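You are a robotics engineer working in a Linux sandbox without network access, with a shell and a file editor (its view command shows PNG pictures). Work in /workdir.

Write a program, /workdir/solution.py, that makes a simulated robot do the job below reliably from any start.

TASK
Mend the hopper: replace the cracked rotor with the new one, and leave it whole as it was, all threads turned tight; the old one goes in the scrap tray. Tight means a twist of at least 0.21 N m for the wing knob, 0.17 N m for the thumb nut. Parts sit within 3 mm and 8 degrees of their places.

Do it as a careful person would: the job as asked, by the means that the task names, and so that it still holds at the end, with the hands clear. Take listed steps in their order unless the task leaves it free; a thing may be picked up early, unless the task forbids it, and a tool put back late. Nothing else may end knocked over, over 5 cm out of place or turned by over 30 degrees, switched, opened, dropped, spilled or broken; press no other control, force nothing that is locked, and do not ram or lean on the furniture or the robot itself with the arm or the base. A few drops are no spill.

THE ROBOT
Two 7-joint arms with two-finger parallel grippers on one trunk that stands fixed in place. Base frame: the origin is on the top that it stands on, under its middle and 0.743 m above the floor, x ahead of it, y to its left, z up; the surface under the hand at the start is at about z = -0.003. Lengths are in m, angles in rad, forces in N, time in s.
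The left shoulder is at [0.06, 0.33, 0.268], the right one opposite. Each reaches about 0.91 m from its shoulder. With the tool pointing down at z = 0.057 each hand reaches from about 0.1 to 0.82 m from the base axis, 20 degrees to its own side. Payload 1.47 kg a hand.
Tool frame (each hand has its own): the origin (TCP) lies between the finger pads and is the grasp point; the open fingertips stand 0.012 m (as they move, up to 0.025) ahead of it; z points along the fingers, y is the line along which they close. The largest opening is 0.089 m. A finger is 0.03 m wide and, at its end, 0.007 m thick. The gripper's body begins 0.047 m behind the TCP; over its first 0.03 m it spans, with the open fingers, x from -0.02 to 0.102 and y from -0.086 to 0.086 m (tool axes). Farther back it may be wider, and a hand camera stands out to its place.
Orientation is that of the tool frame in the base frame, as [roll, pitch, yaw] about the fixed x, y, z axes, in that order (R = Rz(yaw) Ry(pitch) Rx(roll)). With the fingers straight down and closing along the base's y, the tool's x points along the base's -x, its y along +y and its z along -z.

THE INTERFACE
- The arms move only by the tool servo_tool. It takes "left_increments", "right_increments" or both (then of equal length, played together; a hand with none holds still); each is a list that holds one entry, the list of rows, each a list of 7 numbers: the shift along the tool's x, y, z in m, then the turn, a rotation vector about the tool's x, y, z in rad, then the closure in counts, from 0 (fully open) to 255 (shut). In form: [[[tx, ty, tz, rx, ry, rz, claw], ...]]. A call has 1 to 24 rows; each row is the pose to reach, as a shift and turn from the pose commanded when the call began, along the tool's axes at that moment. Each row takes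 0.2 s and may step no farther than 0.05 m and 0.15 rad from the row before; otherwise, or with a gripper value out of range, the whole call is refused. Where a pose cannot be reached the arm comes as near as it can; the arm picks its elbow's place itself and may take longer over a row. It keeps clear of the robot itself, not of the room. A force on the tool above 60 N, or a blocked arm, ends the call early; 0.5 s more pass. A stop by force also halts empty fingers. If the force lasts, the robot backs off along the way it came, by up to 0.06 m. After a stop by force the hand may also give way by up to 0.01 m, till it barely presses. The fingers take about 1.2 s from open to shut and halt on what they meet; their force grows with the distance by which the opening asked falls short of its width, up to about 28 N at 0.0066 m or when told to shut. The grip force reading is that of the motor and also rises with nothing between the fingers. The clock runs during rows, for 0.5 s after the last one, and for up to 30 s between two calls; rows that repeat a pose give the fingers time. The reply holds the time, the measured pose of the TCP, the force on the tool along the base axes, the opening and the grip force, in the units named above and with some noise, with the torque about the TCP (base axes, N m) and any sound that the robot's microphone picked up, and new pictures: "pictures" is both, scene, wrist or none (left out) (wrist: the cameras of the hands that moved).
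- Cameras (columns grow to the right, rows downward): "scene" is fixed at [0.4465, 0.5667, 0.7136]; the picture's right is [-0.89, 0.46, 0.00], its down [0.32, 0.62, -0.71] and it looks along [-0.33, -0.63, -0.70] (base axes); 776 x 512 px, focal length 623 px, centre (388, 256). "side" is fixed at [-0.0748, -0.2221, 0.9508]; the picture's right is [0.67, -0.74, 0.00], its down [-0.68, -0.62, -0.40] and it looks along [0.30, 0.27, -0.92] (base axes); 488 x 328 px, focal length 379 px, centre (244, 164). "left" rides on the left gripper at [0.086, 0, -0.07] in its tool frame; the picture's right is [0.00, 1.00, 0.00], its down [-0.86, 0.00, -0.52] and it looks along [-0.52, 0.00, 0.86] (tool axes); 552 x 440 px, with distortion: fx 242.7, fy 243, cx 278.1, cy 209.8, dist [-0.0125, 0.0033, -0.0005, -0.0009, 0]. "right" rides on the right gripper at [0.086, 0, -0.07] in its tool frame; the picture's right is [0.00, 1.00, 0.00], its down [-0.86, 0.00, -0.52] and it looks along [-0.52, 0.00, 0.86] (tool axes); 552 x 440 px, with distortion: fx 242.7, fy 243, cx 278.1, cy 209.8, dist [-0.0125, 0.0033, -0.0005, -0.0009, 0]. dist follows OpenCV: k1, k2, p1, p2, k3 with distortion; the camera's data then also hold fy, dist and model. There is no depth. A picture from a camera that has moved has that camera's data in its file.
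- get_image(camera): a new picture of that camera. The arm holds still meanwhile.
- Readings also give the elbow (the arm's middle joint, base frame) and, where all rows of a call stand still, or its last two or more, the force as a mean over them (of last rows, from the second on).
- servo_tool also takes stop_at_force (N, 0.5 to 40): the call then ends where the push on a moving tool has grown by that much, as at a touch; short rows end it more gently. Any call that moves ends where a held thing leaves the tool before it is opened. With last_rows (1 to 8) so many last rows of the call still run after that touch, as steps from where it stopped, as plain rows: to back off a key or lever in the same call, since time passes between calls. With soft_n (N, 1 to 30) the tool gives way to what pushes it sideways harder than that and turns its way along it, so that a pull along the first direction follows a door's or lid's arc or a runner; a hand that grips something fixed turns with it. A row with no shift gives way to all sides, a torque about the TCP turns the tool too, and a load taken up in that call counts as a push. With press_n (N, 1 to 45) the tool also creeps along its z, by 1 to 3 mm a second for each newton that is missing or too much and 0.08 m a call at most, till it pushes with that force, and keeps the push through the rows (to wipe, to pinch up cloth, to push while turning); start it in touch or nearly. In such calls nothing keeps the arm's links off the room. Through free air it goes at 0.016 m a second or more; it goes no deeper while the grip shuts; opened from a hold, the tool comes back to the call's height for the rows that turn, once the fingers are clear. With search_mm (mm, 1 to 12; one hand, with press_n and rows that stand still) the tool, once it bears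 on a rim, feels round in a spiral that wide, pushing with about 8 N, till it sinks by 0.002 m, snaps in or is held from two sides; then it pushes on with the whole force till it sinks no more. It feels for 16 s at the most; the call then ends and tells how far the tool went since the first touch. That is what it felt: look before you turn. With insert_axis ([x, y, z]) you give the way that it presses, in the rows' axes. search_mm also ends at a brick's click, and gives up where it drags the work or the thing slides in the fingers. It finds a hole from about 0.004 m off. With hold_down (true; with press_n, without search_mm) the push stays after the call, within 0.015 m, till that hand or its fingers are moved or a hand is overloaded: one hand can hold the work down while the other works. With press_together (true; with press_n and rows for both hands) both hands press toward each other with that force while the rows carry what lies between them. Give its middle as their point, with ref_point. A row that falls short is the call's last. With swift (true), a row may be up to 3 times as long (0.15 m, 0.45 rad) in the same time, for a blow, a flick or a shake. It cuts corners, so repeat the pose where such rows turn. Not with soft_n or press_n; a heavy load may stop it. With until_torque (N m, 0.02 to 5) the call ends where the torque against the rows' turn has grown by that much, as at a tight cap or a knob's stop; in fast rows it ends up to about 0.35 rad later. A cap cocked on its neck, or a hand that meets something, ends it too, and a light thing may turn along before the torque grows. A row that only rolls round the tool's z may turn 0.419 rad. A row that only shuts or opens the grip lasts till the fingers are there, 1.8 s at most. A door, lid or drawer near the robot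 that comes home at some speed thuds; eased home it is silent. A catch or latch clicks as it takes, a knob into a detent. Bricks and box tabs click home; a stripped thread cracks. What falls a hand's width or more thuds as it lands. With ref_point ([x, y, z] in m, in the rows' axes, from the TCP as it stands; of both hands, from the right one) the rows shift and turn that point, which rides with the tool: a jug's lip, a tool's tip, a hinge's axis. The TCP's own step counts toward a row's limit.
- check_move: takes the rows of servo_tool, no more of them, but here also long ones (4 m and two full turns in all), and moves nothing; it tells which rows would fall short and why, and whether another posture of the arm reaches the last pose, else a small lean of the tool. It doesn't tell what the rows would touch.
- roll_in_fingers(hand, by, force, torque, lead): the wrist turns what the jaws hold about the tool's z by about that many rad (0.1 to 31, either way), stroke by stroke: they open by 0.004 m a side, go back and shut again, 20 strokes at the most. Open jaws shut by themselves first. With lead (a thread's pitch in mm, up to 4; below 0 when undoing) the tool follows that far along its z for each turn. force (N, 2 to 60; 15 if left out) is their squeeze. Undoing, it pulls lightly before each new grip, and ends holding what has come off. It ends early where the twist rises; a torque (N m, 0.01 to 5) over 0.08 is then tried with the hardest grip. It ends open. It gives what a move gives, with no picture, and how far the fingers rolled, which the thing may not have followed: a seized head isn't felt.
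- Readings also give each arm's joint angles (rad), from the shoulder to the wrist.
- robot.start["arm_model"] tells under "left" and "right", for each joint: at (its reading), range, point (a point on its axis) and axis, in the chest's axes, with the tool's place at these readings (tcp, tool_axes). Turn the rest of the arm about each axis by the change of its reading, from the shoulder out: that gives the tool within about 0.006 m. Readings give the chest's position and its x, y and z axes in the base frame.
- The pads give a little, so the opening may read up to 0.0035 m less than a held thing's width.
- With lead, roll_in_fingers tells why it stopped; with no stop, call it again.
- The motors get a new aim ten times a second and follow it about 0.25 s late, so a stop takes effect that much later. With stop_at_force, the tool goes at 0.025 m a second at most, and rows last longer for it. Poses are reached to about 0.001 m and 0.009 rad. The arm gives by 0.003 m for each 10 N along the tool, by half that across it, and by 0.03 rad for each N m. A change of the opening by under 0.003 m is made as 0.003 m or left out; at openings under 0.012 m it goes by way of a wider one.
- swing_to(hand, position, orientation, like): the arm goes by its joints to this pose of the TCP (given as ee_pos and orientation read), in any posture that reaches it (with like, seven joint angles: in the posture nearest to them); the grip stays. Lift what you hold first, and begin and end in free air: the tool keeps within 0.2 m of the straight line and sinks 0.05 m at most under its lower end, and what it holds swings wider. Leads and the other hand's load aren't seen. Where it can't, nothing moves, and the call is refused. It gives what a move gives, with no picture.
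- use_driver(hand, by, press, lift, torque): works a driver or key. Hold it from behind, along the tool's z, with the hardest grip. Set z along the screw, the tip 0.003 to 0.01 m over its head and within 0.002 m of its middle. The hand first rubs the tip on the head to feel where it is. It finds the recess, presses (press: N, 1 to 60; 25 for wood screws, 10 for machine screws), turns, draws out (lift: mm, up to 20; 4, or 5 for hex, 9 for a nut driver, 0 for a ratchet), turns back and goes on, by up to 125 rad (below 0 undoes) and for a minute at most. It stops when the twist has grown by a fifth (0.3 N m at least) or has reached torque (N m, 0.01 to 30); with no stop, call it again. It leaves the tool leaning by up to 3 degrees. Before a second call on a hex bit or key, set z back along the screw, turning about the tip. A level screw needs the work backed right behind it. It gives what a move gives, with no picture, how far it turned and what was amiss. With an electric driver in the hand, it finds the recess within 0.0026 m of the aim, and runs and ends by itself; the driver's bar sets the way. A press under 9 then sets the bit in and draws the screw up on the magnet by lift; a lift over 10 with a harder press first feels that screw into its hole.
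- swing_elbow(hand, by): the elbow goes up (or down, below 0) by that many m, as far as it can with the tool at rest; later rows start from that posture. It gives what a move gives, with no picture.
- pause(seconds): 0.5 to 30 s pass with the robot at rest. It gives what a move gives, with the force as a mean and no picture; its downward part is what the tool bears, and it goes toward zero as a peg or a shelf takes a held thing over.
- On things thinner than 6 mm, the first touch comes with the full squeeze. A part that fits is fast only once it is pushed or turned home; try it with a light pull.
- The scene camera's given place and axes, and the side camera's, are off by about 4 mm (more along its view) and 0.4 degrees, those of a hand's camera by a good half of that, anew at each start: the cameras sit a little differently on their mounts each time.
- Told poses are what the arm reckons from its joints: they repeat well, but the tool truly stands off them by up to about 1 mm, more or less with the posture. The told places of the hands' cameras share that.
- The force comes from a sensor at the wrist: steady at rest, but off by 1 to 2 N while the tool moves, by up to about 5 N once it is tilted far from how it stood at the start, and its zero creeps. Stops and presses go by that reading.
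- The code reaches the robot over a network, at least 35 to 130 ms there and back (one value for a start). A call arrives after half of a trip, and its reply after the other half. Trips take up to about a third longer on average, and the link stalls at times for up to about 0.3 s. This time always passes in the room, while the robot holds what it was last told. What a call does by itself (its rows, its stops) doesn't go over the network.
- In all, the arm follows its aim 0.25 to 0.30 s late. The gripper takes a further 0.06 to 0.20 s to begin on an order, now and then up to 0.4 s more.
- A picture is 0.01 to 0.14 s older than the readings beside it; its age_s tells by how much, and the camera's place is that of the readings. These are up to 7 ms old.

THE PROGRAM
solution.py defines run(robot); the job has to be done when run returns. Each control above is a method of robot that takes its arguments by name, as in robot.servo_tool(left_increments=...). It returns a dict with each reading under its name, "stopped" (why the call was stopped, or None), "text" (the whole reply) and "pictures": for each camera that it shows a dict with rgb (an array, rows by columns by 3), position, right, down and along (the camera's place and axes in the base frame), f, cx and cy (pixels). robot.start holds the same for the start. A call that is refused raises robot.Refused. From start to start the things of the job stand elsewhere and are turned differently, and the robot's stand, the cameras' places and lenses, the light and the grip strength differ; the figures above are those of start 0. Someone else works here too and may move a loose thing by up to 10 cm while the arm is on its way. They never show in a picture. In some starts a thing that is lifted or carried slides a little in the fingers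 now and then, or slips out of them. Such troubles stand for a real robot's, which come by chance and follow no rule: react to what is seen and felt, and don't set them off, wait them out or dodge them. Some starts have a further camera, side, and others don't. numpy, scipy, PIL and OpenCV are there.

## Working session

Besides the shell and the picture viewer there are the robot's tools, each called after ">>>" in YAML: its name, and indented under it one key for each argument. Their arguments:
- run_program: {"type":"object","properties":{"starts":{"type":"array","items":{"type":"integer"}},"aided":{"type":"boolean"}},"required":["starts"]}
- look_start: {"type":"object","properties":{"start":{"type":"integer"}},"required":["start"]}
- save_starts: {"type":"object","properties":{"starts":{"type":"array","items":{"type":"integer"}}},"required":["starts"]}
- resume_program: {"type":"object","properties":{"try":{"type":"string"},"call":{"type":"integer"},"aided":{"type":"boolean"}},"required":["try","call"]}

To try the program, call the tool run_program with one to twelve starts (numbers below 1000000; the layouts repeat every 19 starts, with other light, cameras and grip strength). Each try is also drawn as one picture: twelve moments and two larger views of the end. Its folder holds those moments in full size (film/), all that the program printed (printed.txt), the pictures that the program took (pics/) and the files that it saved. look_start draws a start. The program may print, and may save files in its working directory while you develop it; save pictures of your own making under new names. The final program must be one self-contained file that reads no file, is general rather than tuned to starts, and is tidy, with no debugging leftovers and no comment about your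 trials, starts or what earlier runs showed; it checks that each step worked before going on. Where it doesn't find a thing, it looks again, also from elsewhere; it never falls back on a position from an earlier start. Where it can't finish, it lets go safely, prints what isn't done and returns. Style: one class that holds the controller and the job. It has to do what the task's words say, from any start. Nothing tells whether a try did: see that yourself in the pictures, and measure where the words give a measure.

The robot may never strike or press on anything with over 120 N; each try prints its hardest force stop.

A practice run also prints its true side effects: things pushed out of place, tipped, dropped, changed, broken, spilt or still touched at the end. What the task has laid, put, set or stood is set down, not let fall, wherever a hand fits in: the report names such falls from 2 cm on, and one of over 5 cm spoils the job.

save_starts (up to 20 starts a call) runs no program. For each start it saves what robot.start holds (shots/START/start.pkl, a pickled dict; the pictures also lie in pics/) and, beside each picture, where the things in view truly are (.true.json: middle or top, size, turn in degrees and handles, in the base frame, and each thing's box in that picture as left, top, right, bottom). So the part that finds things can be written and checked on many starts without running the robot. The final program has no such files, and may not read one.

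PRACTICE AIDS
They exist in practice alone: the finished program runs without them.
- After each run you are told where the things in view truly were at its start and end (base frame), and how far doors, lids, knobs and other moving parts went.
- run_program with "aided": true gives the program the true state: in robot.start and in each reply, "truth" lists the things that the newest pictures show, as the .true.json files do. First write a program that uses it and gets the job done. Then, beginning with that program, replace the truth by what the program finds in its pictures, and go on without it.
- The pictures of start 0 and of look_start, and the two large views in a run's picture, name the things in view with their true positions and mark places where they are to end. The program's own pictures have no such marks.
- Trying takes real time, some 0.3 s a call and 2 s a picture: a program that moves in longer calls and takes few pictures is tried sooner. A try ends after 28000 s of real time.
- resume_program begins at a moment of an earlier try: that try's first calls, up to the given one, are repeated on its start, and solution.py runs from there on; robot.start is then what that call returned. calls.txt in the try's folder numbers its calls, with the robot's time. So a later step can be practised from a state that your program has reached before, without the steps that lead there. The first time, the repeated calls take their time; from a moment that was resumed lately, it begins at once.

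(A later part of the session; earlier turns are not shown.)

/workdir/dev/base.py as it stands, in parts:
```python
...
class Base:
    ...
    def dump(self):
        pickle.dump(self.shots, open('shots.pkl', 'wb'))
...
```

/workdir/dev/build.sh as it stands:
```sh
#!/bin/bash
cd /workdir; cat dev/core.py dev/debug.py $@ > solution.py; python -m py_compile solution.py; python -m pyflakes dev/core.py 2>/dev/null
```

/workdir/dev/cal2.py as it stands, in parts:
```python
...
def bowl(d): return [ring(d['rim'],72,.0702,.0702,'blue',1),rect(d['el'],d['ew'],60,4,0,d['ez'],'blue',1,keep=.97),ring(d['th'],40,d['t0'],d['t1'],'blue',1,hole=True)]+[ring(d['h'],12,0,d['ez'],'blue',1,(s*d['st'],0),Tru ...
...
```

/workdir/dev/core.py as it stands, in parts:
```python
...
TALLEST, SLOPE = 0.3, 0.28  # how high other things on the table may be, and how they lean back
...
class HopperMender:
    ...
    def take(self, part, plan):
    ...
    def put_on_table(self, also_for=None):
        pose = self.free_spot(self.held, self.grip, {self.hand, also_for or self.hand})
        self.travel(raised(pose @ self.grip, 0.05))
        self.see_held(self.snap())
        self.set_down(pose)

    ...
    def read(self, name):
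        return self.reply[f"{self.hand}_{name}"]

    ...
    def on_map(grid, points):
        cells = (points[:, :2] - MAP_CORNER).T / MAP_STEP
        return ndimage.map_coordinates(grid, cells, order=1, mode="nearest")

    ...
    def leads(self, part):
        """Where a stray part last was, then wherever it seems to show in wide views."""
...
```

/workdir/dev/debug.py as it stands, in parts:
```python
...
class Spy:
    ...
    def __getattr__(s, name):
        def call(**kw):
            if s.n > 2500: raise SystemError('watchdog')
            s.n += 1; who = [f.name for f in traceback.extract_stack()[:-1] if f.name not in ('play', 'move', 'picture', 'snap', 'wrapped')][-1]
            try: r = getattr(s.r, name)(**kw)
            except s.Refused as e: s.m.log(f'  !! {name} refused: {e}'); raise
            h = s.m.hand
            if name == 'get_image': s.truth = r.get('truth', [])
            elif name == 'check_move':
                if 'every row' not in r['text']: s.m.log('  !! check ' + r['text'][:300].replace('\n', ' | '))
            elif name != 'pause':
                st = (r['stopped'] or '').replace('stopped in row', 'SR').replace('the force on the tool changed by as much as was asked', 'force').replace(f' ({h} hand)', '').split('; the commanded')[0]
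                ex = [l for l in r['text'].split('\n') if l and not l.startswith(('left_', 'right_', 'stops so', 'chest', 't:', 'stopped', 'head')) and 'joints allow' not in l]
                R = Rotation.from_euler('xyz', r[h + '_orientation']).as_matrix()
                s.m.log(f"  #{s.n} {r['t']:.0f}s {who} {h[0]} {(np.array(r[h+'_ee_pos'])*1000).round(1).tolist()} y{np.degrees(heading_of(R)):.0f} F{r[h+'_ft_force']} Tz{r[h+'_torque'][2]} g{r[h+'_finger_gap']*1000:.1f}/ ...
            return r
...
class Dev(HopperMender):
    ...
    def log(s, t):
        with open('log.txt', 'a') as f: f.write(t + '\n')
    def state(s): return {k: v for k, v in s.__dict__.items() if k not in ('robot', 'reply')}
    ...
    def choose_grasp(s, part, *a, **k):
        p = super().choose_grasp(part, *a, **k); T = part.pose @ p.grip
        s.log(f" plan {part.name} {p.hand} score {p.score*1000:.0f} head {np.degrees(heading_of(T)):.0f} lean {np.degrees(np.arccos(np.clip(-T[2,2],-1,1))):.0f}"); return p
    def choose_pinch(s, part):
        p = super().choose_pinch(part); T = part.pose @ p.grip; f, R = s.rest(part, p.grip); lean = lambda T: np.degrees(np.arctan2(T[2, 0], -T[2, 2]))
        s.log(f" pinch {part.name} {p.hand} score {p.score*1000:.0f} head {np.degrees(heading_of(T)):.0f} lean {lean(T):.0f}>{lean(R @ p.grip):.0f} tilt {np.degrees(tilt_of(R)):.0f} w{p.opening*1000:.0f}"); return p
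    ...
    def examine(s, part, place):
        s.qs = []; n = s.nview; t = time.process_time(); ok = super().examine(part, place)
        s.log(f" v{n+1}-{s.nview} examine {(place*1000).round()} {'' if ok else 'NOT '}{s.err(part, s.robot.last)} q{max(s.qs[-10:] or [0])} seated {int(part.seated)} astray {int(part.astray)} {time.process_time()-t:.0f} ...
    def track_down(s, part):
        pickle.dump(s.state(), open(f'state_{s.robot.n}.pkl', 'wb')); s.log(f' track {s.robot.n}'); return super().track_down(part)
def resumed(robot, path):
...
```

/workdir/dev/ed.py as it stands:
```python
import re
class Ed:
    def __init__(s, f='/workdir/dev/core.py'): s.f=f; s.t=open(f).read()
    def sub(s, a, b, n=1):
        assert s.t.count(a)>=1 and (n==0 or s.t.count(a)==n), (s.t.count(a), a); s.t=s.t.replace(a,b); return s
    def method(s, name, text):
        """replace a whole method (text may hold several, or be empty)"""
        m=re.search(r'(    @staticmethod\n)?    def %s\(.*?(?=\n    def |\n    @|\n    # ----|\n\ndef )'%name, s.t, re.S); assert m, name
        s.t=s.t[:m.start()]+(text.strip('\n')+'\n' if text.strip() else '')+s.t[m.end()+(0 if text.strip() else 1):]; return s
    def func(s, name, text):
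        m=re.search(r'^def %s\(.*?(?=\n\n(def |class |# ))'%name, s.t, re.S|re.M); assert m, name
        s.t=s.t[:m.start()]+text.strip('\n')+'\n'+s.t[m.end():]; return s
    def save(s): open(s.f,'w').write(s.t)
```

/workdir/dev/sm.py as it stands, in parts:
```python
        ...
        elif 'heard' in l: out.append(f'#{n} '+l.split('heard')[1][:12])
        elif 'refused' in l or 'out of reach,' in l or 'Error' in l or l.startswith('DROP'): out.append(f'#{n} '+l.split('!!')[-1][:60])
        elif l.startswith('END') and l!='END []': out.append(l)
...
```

View /tmp/m.png

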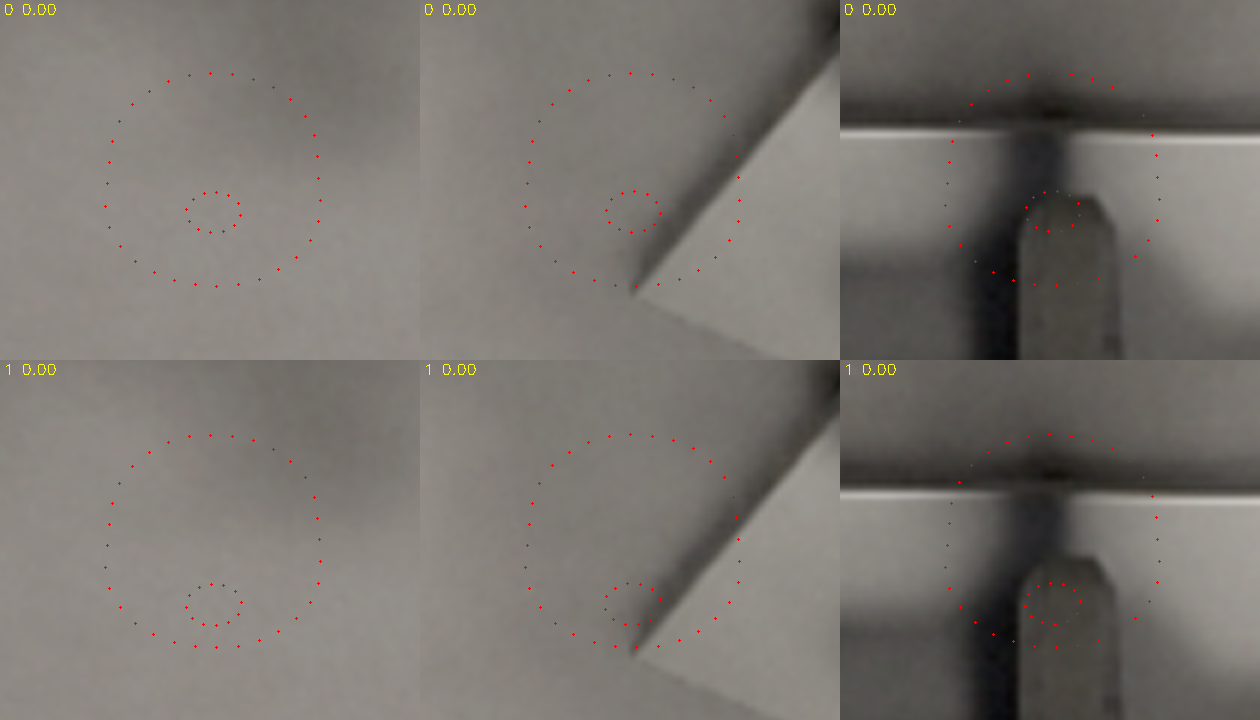

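```bash
cd /workdir; cat > /tmp/e.py <<'E'
from ed import Ed
e = Ed()
e.sub('''        wanted, leeway = (0.12, 0.1) if part.astray and part.lumps else (0.04, 0.2)
''', '''        wanted, leeway = (0.09, 0.1) if part.astray and part.lumps else (0.04, 0.2)
''')
e.sub('''            cost += 10 * np.maximum(abs(reach - 0.46) - leeway, 0)
''', '''            cost += 10 * np.maximum(abs(reach - 0.46) - leeway, 0)
        ways = np.linspace(part.pose[:2, 3], spots, 20)
        for vessel in (self.bowl, self.tray):  # what slips out over them is hard to get back
            cost += 0.4 * (norm(ways - vessel.pose[:2, 3], axis=2).min(axis=0) < 0.085)
        for _, failed in self.out_of_reach:
            cost += 0.4 * (norm(spots - failed[:2, 3], axis=1) < 0.08)
''')
e.sub('''            raise RuntimeError(f"something is in the way of the {part.name}")
''', '''            self.out_of_reach.append((self.hand, pose @ self.grip))
            raise RuntimeError(f"something is in the way of the {part.name}")
''')
e.sub('''            low = np.maximum(self.on_map(self.room, balls), heights - 0.015)
            slope = 0 if any(thing.astray for thing in self.things) else SLOPE  # walls don't lean
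            tall = self.on_map(self.tall_room, balls[:, :2] - np.outer(heights, (slope, 0)))
            gaps = np.c_[gaps, np.where(balls[:, 3] > 0.019, low, 1), np.maximum(tall, heights - TALLEST)]
''', '''            low = np.maximum(self.on_map(self.room, balls), heights - 0.015)
            slope = 0 if any(thing.astray for thing in self.things) else SLOPE  # walls don't lean
            tall = self.on_map(self.tall_room, balls[:, :2] - np.outer(heights, (slope, 0)))
            low[balls[:, 3] < 0.019] = 1
            tall[fingers] += 0.025 * bool(opening)
            gaps = np.c_[gaps, low, np.maximum(tall, heights - TALLEST)]
''')
e.sub('''        tips, forearm = slice(12), slice(len(balls) - 5, len(balls))''', '''        tips, fingers, forearm = slice(12), slice(18), slice(len(balls) - 5, len(balls))''')
e.method('recover', '''
    def recover(self, part, can_wait=False):
        """If a part has gone astray, find it and stand it upright, if need be in stages."""
        for _ in range(6):
            if not self.track_down(part, needed=not can_wait) or not part.astray:
                return
            plan = self.choose_pinch(part) if part.lumps else self.choose_grasp(part)
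            if plan.score < -0.01 and can_wait and self.bowl.seated:
                return
            self.take(part, plan)
            self.put_on_table()
        raise RuntimeError(f"the {part.name} does not stay upright")
''')
e.method('track_down', '''
    def track_down(self, part, needed=True):
        """Find out where and how a part lies if it is astray; tell whether that is known."""
        tried = []
        for place in self.leads(part) if part.astray else ():
            if len(tried) < 8 and all(norm(place - other) > 0.04 for other in tried):
                tried.append(place)
                if self.examine(part, place):
                    return True
        if part.astray and needed:
            raise RuntimeError(f"the {part.name} is not to be seen")
        return not part.astray
''')
e.sub('''        if part.astray:
            self.track_down(part)
''', '''        self.track_down(part)
''', 2)
e.save()
E
dev/py /tmp/e.py; OMP_NUM_THREADS=1 dev/py t2.py | cut -d'|' -f1 | paste - - ; python - <<'E'
p='/workdir/dev/debug.py'; t=open(p).read()
t=t.replace('''    def track_down(s, part):
        pickle.dump(s.state(), open(f'state_{s.robot.n}.pkl', 'wb')); s.log(f' track {s.robot.n}'); return super().track_down(part)''','''    def track_down(s, part, **k):
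        if part.astray: pickle.dump(s.state(), open(f'state_{s.robot.n}.pkl', 'wb')); s.log(f' track {s.robot.n}')
        return super().track_down(part, **k)''')
t=t.replace("{r[h+'_gripper_force']} {st}","{r[h+'_gripper_force']} q{r[h+'_joint angles'][2]:.1f}/{r[h+'_joint angles'][6]:.1f} {st}")
t=t.replace("'stopped', 'head'))","'stopped', 'head', 'hardest press'))")
open(p,'w').write(t)
p='/workdir/dev/sm.py'; t=open(p).read()
t=t.replace("or 'Error' in l or","or 'Error' in l or 'leant' in l or 'Letting go' in l or")
open(p,'w').write(t)
E
dev/build.sh
```

```text
0 L29>12cm L25>22cm L29>42cm L27>15cm L29>25 	1 L29>8cm L26>12cm L29>42cm L28>13cm L30>27 
2 L29>7cm R2B>12cm L29>41cm L26>14cm L30>26 	3 L28>7cm L30>12cm L30>34cm L28>13cm L30>27 
4 L-1B>12cm L28>9cm L30>44cm L30>13cm L30>26 	5 L29>11cm R1B>15cm L29>32cm L26>20cm L30>23 
6 L29>16cm L17B>14cm L29>45cm L28>20cm L30>25 	7 L29>9cm L28>8cm L29>37cm L29>13cm L30>24 
8 L25>17cm L28>8cm L29>40cm L29>24cm L30>6 	9 L-9>12cm R11>12cm L30>45cm L29>13cm L30>24 
10 L29>12cm L28>8cm L29>46cm L29>13cm L30>29 	11 L20B>12cm L28>14cm L30>37cm L30>12cm L30>25 
12 L28>7cm L29>13cm L30>38cm L28>20cm L30>26 	13 L22>12cm R-3>13cm L30>38cm L28>12cm L30>26 
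14 L29>12cm L28>27cm L29>24cm L27>22cm L30>24 	15 L19B>13cm L22>12cm L30>36cm L30>14cm L30>25 
16 L20>19cm L28>9cm L30>30cm L29>14cm L30>23 	17 L12>13cm L25>7cm L29>43cm L27>15cm L29>27 
18 L1>10cm R11>8cm L30>38cm L28>43cm L30>27 	
```

>>> run_program:
  starts: [112,113,114,115,116,117,118,119,121,122,127,128]
  aided: true

```text
start 112: the program ran to its end; ended at 1419 s after 617 calls; force stops 0; side effects: none; picture: runs/032_start112/film.png
truly, at the start (base frame, m): hopper base middle [0.207, -0.095, 0.039], turned -90.0 degrees; rotor middle [0.194, 0.182, 0.007], turned 72.0 degrees; hopper bowl middle [0.207, -0.095, 0.088], turned -90.0 degrees; wing knob middle [0.207, -0.095, 0.086], turned -90.0 degrees; thumb nut middle [0.208, 0.011, 0.061], turned -90.0 degrees; thumb nut middle [0.206, -0.201, 0.061], turned -90.0 degrees; cracked rotor middle [0.207, -0.095, 0.062], turned -90.0 degrees; scrap tray top [0.41, -0.141, -0.002], turned -154.0 degrees; leaflet middle [0.594, -0.002, 0.12], turned -85.0 degrees; scrap tray middle [0.41, -0.141, 0.005], turned -154.0 degrees; insulating tape middle [0.654, -0.469, 0.003], turned -85.0 degrees
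truly, at the end (base frame, m): hopper base middle [0.207, -0.095, 0.039], turned -90.0 degrees; rotor middle [0.206, -0.095, 0.062], turned 30.0 degrees; hopper bowl middle [0.207, -0.095, 0.088], turned -90.0 degrees; wing knob middle [0.207, -0.095, 0.086], turned 15.0 degrees; thumb nut middle [0.208, 0.011, 0.061], turned 39.0 degrees; thumb nut middle [0.206, -0.2, 0.061], turned -60.0 degrees; cracked rotor middle [0.406, -0.141, 0.011], turned -94.0 degrees; scrap tray top [0.41, -0.141, -0.002], turned -154.0 degrees
The hopper is mended.

start 113: the program ran to its end; ended at 1569 s after 681 calls; force stops 0; side effects: none; picture: runs/032_start113/film.png
truly, at the start (base frame, m): hopper base middle [0.177, 0.091, 0.045], turned -99.0 degrees; rotor middle [0.191, 0.404, 0.013], turned -84.0 degrees; hopper bowl middle [0.177, 0.091, 0.094], turned -99.0 degrees; wing knob middle [0.177, 0.091, 0.092], turned -99.0 degrees; thumb nut middle [0.194, 0.195, 0.067], turned -99.0 degrees; thumb nut middle [0.16, -0.014, 0.067], turned -99.0 degrees; cracked rotor middle [0.177, 0.091, 0.068], turned -99.0 degrees; scrap tray top [0.246, -0.226, 0.004], turned -83.0 degrees; leaflet middle [0.415, 0.024, 0.137], turned -82.0 degrees
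truly, at the end (base frame, m): hopper base middle [0.177, 0.091, 0.045], turned -99.0 degrees; rotor middle [0.177, 0.091, 0.068], turned 141.0 degrees; hopper bowl middle [0.176, 0.09, 0.094], turned -99.0 degrees; wing knob middle [0.177, 0.091, 0.092], turned -168.0 degrees; thumb nut middle [0.193, 0.196, 0.067], turned -76.0 degrees; thumb nut middle [0.16, -0.013, 0.067], turned -132.0 degrees; cracked rotor middle [0.246, -0.226, 0.017], turned -144.0 degrees; scrap tray top [0.246, -0.226, 0.004], turned -83.0 degrees
The hopper is mended.

start 114: the program ran to its end; ended at 1537 s after 737 calls; force stops 0; side effects: none; picture: runs/032_start114/film.png
truly, at the start (base frame, m): hopper base middle [0.211, 0.012, 0.038], turned -83.0 degrees; rotor middle [0.268, 0.227, 0.009], turned -66.0 degrees; hopper bowl middle [0.211, 0.012, 0.082], turned -83.0 degrees; wing knob middle [0.211, 0.012, 0.079], turned -83.0 degrees; thumb nut middle [0.2, 0.106, 0.057], turned -83.0 degrees; thumb nut middle [0.222, -0.083, 0.057], turned -83.0 degrees; cracked rotor middle [0.211, 0.012, 0.058], turned -83.0 degrees; scrap tray top [0.242, -0.232, 0.001], turned -91.0 degrees; leaflet middle [0.48, -0.043, 0.135], turned -94.0 degrees; scrap tray middle [0.242, -0.232, 0.009], turned -91.0 degrees; insulating tape middle [0.562, -0.42, 0.006], turned -91.0 degrees
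truly, at the end (base frame, m): hopper base middle [0.21, 0.02, 0.038], turned -84.0 degrees; rotor middle [0.211, 0.02, 0.058], turned -85.0 degrees; hopper bowl middle [0.211, 0.02, 0.082], turned -85.0 degrees; wing knob middle [0.21, 0.02, 0.079], turned -75.0 degrees; thumb nut middle [0.201, 0.115, 0.057], turned 144.0 degrees; thumb nut middle [0.219, -0.074, 0.057], turned -80.0 degrees; cracked rotor middle [0.241, -0.235, 0.013], turned -122.0 degrees; scrap tray top [0.242, -0.232, 0.001], turned -91.0 degrees
The hopper is mended.

start 115: the program ran to its end; ended at 1583 s after 678 calls; force stops 0; side effects: none; picture: runs/032_start115/film.png
truly, at the start (base frame, m): hopper base middle [0.275, 0.08, 0.037], turned -73.0 degrees; rotor middle [0.398, 0.37, 0.004], turned -47.0 degrees; hopper bowl middle [0.275, 0.08, 0.086], turned -73.0 degrees; wing knob middle [0.275, 0.08, 0.083], turned -73.0 degrees; thumb nut middle [0.244, 0.182, 0.059], turned -73.0 degrees; thumb nut middle [0.306, -0.022, 0.059], turned -73.0 degrees; cracked rotor middle [0.275, 0.08, 0.059], turned -73.0 degrees; scrap tray top [0.311, -0.233, -0.005], turned -92.0 degrees; scrap tray middle [0.311, -0.233, 0.003], turned -92.0 degrees; leaflet middle [0.607, 0.023, 0.128], turned -95.0 degrees; oil can middle [0.677, 0.547, 0.081], turned -72.0 degrees
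truly, at the end (base frame, m): hopper base middle [0.274, 0.08, 0.037], turned -73.0 degrees; rotor middle [0.275, 0.08, 0.059], turned -133.0 degrees; hopper bowl middle [0.275, 0.081, 0.086], turned -73.0 degrees; wing knob middle [0.274, 0.08, 0.083], turned 55.0 degrees; thumb nut middle [0.244, 0.183, 0.059], turned 154.0 degrees; thumb nut middle [0.305, -0.022, 0.059], turned -11.0 degrees; cracked rotor middle [0.312, -0.234, 0.008], turned -92.0 degrees; scrap tray top [0.311, -0.233, -0.005], turned -92.0 degrees
The hopper is mended.

start 116: the program ran to its end; ended at 1494 s after 648 calls; force stops 0; side effects: none; picture: runs/032_start116/film.png
truly, at the start (base frame, m): hopper base middle [0.221, 0.111, 0.031], turned -47.0 degrees; rotor middle [0.263, 0.337, 0.002], turned -115.0 degrees; hopper bowl middle [0.221, 0.111, 0.075], turned -47.0 degrees; wing knob middle [0.221, 0.111, 0.073], turned -47.0 degrees; thumb nut middle [0.157, 0.18, 0.051], turned -47.0 degrees; thumb nut middle [0.286, 0.042, 0.051], turned -47.0 degrees; cracked rotor middle [0.221, 0.111, 0.051], turned -47.0 degrees; scrap tray top [0.313, -0.144, -0.005], turned -84.0 degrees; leaflet middle [0.557, 0.119, 0.118], turned -95.0 degrees; oil can middle [0.571, 0.679, 0.088], turned -64.0 degrees; scrap tray middle [0.313, -0.144, 0.002], turned -84.0 degrees
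truly, at the end (base frame, m): hopper base middle [0.296, 0.094, 0.031], turned 71.0 degrees; rotor middle [0.296, 0.094, 0.051], turned -50.0 degrees; hopper bowl middle [0.296, 0.094, 0.075], turned -109.0 degrees; wing knob middle [0.296, 0.094, 0.073], turned 91.0 degrees; thumb nut middle [0.327, 0.184, 0.051], turned -22.0 degrees; thumb nut middle [0.266, 0.005, 0.051], turned -170.0 degrees; cracked rotor middle [0.312, -0.143, 0.006], turned 6.0 degrees; scrap tray top [0.313, -0.144, -0.005], turned -84.0 degrees
The hopper is mended.

start 117: the program ran to its end; ended at 1494 s after 662 calls; force stops 0; side effects: none; picture: runs/032_start117/film.png
truly, at the start (base frame, m): hopper base middle [0.3, 0.184, 0.043], turned -69.0 degrees; rotor middle [0.249, 0.423, 0.011], turned 151.0 degrees; hopper bowl middle [0.3, 0.184, 0.09], turned -69.0 degrees; wing knob middle [0.3, 0.184, 0.088], turned -69.0 degrees; thumb nut middle [0.263, 0.28, 0.064], turned -69.0 degrees; thumb nut middle [0.337, 0.088, 0.064], turned -69.0 degrees; cracked rotor middle [0.3, 0.184, 0.064], turned -69.0 degrees; scrap tray top [0.309, -0.187, 0.003], turned -91.0 degrees; leaflet middle [0.596, 0.004, 0.129], turned -94.0 degrees; scrap tray middle [0.309, -0.187, 0.011], turned -91.0 degrees
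truly, at the end (base frame, m): hopper base middle [0.295, 0.195, 0.043], turned -70.0 degrees; rotor middle [0.296, 0.195, 0.064], turned 51.0 degrees; hopper bowl middle [0.296, 0.196, 0.09], turned -70.0 degrees; wing knob middle [0.295, 0.195, 0.088], turned 1.0 degrees; thumb nut middle [0.261, 0.292, 0.064], turned -55.0 degrees; thumb nut middle [0.33, 0.098, 0.064], turned -85.0 degrees; cracked rotor middle [0.309, -0.189, 0.015], turned -92.0 degrees; scrap tray top [0.309, -0.187, 0.003], turned -91.0 degrees
The hopper is mended.

start 118: the program ran to its end; ended at 1577 s after 650 calls; force stops 0; side effects: none; picture: runs/032_start118/film.png
truly, at the start (base frame, m): hopper base middle [0.229, 0.064, 0.038], turned -147.0 degrees; rotor middle [0.332, 0.302, 0.006], turned 177.0 degrees; hopper bowl middle [0.229, 0.064, 0.086], turned -147.0 degrees; wing knob middle [0.229, 0.064, 0.083], turned -147.0 degrees; thumb nut middle [0.316, 0.121, 0.059], turned -147.0 degrees; thumb nut middle [0.141, 0.008, 0.059], turned -147.0 degrees; cracked rotor middle [0.229, 0.064, 0.06], turned -147.0 degrees; scrap tray top [0.314, -0.238, -0.003], turned -87.0 degrees; leaflet middle [0.557, -0.035, 0.127], turned -81.0 degrees; scrap tray middle [0.314, -0.238, 0.004], turned -87.0 degrees
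truly, at the end (base frame, m): hopper base middle [0.228, 0.066, 0.038], turned -148.0 degrees; rotor middle [0.228, 0.066, 0.06], turned 93.0 degrees; hopper bowl middle [0.227, 0.066, 0.086], turned -147.0 degrees; wing knob middle [0.228, 0.066, 0.083], turned -113.0 degrees; thumb nut middle [0.316, 0.122, 0.059], turned -85.0 degrees; thumb nut middle [0.14, 0.01, 0.059], turned -101.0 degrees; cracked rotor middle [0.315, -0.237, 0.01], turned -147.0 degrees; scrap tray top [0.314, -0.238, -0.003], turned -87.0 degrees
The hopper is mended.

start 119: the program ran to its end; ended at 1591 s after 703 calls; force stops 0; side effects: none; picture: runs/032_start119/film.png
truly, at the start (base frame, m): hopper base middle [0.247, 0.118, 0.044], turned -61.0 degrees; rotor middle [0.201, 0.422, 0.011], turned -170.0 degrees; hopper bowl middle [0.247, 0.118, 0.093], turned -61.0 degrees; wing knob middle [0.247, 0.118, 0.091], turned -61.0 degrees; thumb nut middle [0.195, 0.212, 0.066], turned -61.0 degrees; thumb nut middle [0.3, 0.025, 0.066], turned -61.0 degrees; cracked rotor middle [0.247, 0.118, 0.066], turned -61.0 degrees; scrap tray top [0.304, -0.167, 0.002], turned -90.0 degrees; leaflet middle [0.554, 0.247, 0.137], turned -76.0 degrees; oil can middle [0.643, 0.626, 0.092], turned -70.0 degrees; scrap tray middle [0.304, -0.167, 0.009], turned -90.0 degrees
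truly, at the end (base frame, m): hopper base middle [0.246, 0.118, 0.044], turned -61.0 degrees; rotor middle [0.246, 0.118, 0.066], turned 59.0 degrees; hopper bowl middle [0.247, 0.118, 0.093], turned -61.0 degrees; wing knob middle [0.246, 0.118, 0.091], turned 28.0 degrees; thumb nut middle [0.194, 0.211, 0.066], turned -73.0 degrees; thumb nut middle [0.299, 0.025, 0.066], turned -49.0 degrees; cracked rotor middle [0.306, -0.167, 0.015], turned -90.0 degrees; scrap tray top [0.304, -0.167, 0.002], turned -90.0 degrees
The hopper is mended.

start 121: the program ran to its end; ended at 1614 s after 754 calls; force stops 0; side effects: none; picture: runs/032_start121/film.png
truly, at the start (base frame, m): hopper base middle [0.33, 0.131, 0.037], turned -96.0 degrees; rotor middle [0.178, 0.371, 0.004], turned -68.0 degrees; hopper bowl middle [0.33, 0.131, 0.086], turned -96.0 degrees; wing knob middle [0.33, 0.131, 0.083], turned -96.0 degrees; thumb nut middle [0.342, 0.237, 0.058], turned -96.0 degrees; thumb nut middle [0.318, 0.026, 0.058], turned -96.0 degrees; cracked rotor middle [0.33, 0.131, 0.059], turned -96.0 degrees; scrap tray top [0.341, -0.181, -0.004], turned -83.0 degrees; scrap tray middle [0.341, -0.181, 0.003], turned -83.0 degrees; leaflet middle [0.564, 0.2, 0.123], turned -76.0 degrees; insulating tape middle [0.685, -0.321, 0.001], turned -83.0 degrees
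truly, at the end (base frame, m): hopper base middle [0.327, 0.137, 0.037], turned -97.0 degrees; rotor middle [0.327, 0.137, 0.059], turned -157.0 degrees; hopper bowl middle [0.326, 0.136, 0.085], turned -97.0 degrees; wing knob middle [0.327, 0.137, 0.083], turned 49.0 degrees; thumb nut middle [0.34, 0.242, 0.058], turned -17.0 degrees; thumb nut middle [0.314, 0.032, 0.058], turned -22.0 degrees; cracked rotor middle [0.34, -0.183, 0.008], turned -143.0 degrees; scrap tray top [0.341, -0.181, -0.004], turned -83.0 degrees
The hopper is mended.

start 122: the program ran to its end; ended at 1586 s after 719 calls; force stops 0; side effects: none; picture: runs/032_start122/film.png
truly, at the start (base frame, m): hopper base middle [0.242, -0.015, 0.037], turned -109.0 degrees; rotor middle [0.039, 0.212, 0.006], turned -92.0 degrees; hopper bowl middle [0.242, -0.015, 0.084], turned -109.0 degrees; wing knob middle [0.242, -0.015, 0.082], turned -109.0 degrees; thumb nut middle [0.274, 0.081, 0.058], turned -109.0 degrees; thumb nut middle [0.209, -0.112, 0.058], turned -109.0 degrees; cracked rotor middle [0.242, -0.015, 0.059], turned -109.0 degrees; scrap tray top [0.216, -0.271, -0.003], turned -88.0 degrees; leaflet middle [0.506, 0.031, 0.129], turned -88.0 degrees; scrap tray middle [0.216, -0.271, 0.004], turned -88.0 degrees
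truly, at the end (base frame, m): hopper base middle [0.24, -0.012, 0.037], turned -109.0 degrees; rotor middle [0.24, -0.012, 0.059], turned -169.0 degrees; hopper bowl middle [0.239, -0.013, 0.084], turned -109.0 degrees; wing knob middle [0.24, -0.012, 0.082], turned -115.0 degrees; thumb nut middle [0.273, 0.084, 0.058], turned -13.0 degrees; thumb nut middle [0.206, -0.109, 0.058], turned -68.0 degrees; cracked rotor middle [0.215, -0.272, 0.01], turned -119.0 degrees; scrap tray top [0.216, -0.272, -0.003], turned -88.0 degrees
The hopper is mended.

start 127: the program ran to its end; ended at 1880 s after 785 calls; force stops 0; side effects: none; picture: runs/032_start127/film.png
truly, at the start (base frame, m): hopper base middle [0.176, 0.113, 0.032], turned -87.0 degrees; rotor middle [0.392, 0.295, 0.002], turned -165.0 degrees; hopper bowl middle [0.176, 0.113, 0.078], turned -87.0 degrees; wing knob middle [0.176, 0.113, 0.075], turned -87.0 degrees; thumb nut middle [0.171, 0.211, 0.053], turned -87.0 degrees; thumb nut middle [0.181, 0.015, 0.053], turned -87.0 degrees; cracked rotor middle [0.176, 0.113, 0.053], turned -87.0 degrees; scrap tray top [0.305, -0.143, -0.005], turned -87.0 degrees; leaflet middle [0.587, 0.109, 0.127], turned -88.0 degrees; oil can middle [0.604, 0.666, 0.086], turned -67.0 degrees; scrap tray middle [0.305, -0.143, 0.002], turned -87.0 degrees
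truly, at the end (base frame, m): hopper base middle [0.176, 0.118, 0.032], turned -94.0 degrees; rotor middle [0.176, 0.118, 0.053], turned 147.0 degrees; hopper bowl middle [0.176, 0.119, 0.078], turned -93.0 degrees; wing knob middle [0.176, 0.118, 0.075], turned -26.0 degrees; thumb nut middle [0.182, 0.216, 0.053], turned -28.0 degrees; thumb nut middle [0.169, 0.02, 0.053], turned -74.0 degrees; cracked rotor middle [0.304, -0.144, 0.007], turned -87.0 degrees; scrap tray top [0.305, -0.143, -0.005], turned -87.0 degrees
The hopper is mended.

start 128: the program ran to its end; ended at 1281 s after 597 calls; force stops 0; side effects: none; picture: runs/032_start128/film.png
truly, at the start (base frame, m): hopper base middle [0.267, 0.129, 0.034], turned -5.0 degrees; rotor middle [0.235, 0.482, 0.004], turned 173.0 degrees; hopper bowl middle [0.267, 0.129, 0.08], turned -5.0 degrees; wing knob middle [0.267, 0.129, 0.078], turned -5.0 degrees; thumb nut middle [0.169, 0.138, 0.054], turned -5.0 degrees; thumb nut middle [0.365, 0.12, 0.054], turned -5.0 degrees; cracked rotor middle [0.267, 0.129, 0.055], turned -5.0 degrees; scrap tray top [0.289, -0.11, -0.004], turned -84.0 degrees; scrap tray middle [0.289, -0.11, 0.003], turned -84.0 degrees; leaflet middle [0.556, 0.304, 0.117], turned -87.0 degrees; insulating tape middle [0.63, -0.258, 0.002], turned -84.0 degrees
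truly, at the end (base frame, m): hopper base middle [0.267, 0.129, 0.034], turned -6.0 degrees; rotor middle [0.267, 0.129, 0.055], turned 114.0 degrees; hopper bowl middle [0.266, 0.129, 0.08], turned -5.0 degrees; wing knob middle [0.267, 0.129, 0.078], turned 78.0 degrees; thumb nut middle [0.168, 0.139, 0.054], turned 83.0 degrees; thumb nut middle [0.365, 0.12, 0.054], turned 152.0 degrees; cracked rotor middle [0.288, -0.109, 0.008], turned -24.0 degrees; scrap tray top [0.289, -0.11, -0.004], turned -84.0 degrees
The hopper is mended.
```

```bash
cd /workdir; python dev/sm.py 032 1 | cut -c1-330
```

```text
112: v26 cracked rotor [4.9,-0.5,0.0] 2.5 4/0 [3.6,-1.0,-1.2] q0.55/0.64/56
    low 21.4 -0.9 0.7 -0.3 -0.9 | tw (30) 25 26 25 28 40 / (6) 11 2 16 24 34 / (7) 23 17 28 32 30
113: 
    low -0.1 2.0 0.6 0.7 1.5 1.4 | tw (22) 27 29 32 32 35 / (5) 17 23 27 32 35 / (2) 28 40
114: v25 wing knob [2.5,-1.4,-0.9] -0.3 0/0 [-2.5,-0.1,-0.0] q0.14/0.68/5; v46 thumb nut [-0.3,2.2,-0.5] -0.2 0/0 [-0.9,0.3,-0.0] q0.73/0.73/1
    low 19.4 0.3 1.7 2.0 2.0 2.1 2.4 1.6 2.3 2.3 -0.1 -0.1 3.1 2.9 2.7 3.0 2.8 2.7 -0.9 0.1 2.0 2.7 2.4 2.5 2.5 -0.9 | tw (15) 21 23 22 25 61 / (16) 20 18 15 11 25 / (12) 11 4 14 23 25
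115: 
    low -0.0 0.7 0.2 0.7 1.0 | tw (11) 30 30 27 29 25 / (2) 30 36 / (4) 23 14 13 35
116: wing knob is not between fingers
    low -0.2 -0.2 0.2 0.9 0.5 | tw (12) 27 28 25 25 25 / (15) 25 7 10 17 26 / (7) 22 26 17 22 27
117: v18 bowl [0.4,0.1,-0.5] -0.3 1/0 [0.1,0.6,2.7] q0.4/0.89/256
    low 19.8 2.8 0.7 0.0 2.8 0.9 3.9 3.8 3.3 3.8 0.7 | tw (7) 15 14 14 23 40 / (4) 32 27 28 27 / (7) 15 23 22 29 30
118: 
    low 0.1 -0.3 13.3 3.7 3.1 -0.5 -0.5 | tw (15) 27 25 26 27 36 / (2) 32 38 / (5) 21 20 25 27 36
119: 
    low 17.9 0.5 0.8 4.0 0.6 3.0 0.8 1.0 | tw (24) 26 30 30 31 35 / (2) 31 33 / (2) 32 34
121: v21 bowl [0.2,3.2,-0.5] -0.9 0/0 [-2.0,-4.0,0.0] q0.67/0.85/56
    low 22.1 2.1 2.7 1.3 2.4 -0.1 -0.2 3.9 3.6 2.8 3.9 2.6 3.9 3.9 3.6 3.7 3.7 3.8 3.5 3.8 3.6 3.6 3.5 3.6 -0.2 3.6 3.6 3.6 2.5 3.6 3.4 -0.3 | tw (12) 22 22 21 21 38 / (1) 35 / (1) 36
122: v18 bowl [-0.7,0.0,-0.4] 0.4 0/0 [-0.8,1.2,4.1] q0.27/0.92/256; #338  swing_to refused: it found no way there; nothing moved; thumb nut is not between fingers
    low -0.4 2.9 0.6 0.4 0.5 2.9 2.1 3.7 2.5 0.5 3.5 3.6 3.7 3.6 0.4 | tw (15) 30 31 31 32 30 / (1) 53 / (6) 15 25 27 31 28
127: new rotor is not between fingers; v44 bowl [0.9,-2.5,-0.1] -0.5 2/0 [0.5,-0.2,1.8] q0.58/0.89/56
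    low 19.9 1.9 1.3 2.6 1.1 15.6 1.1 1.0 | tw (14) 20 20 32 31 39 / (19) 8 8 7 17 27 / (6) 13 24 28 27 25
128: 
    low 0.2 -1.3 0.1 2.7 3.0 -1.1 -1.3 | tw (30) 14 16 16 26 45 / (5) 14 23 23 26 33 / (12) 12 17 28 27 35
```

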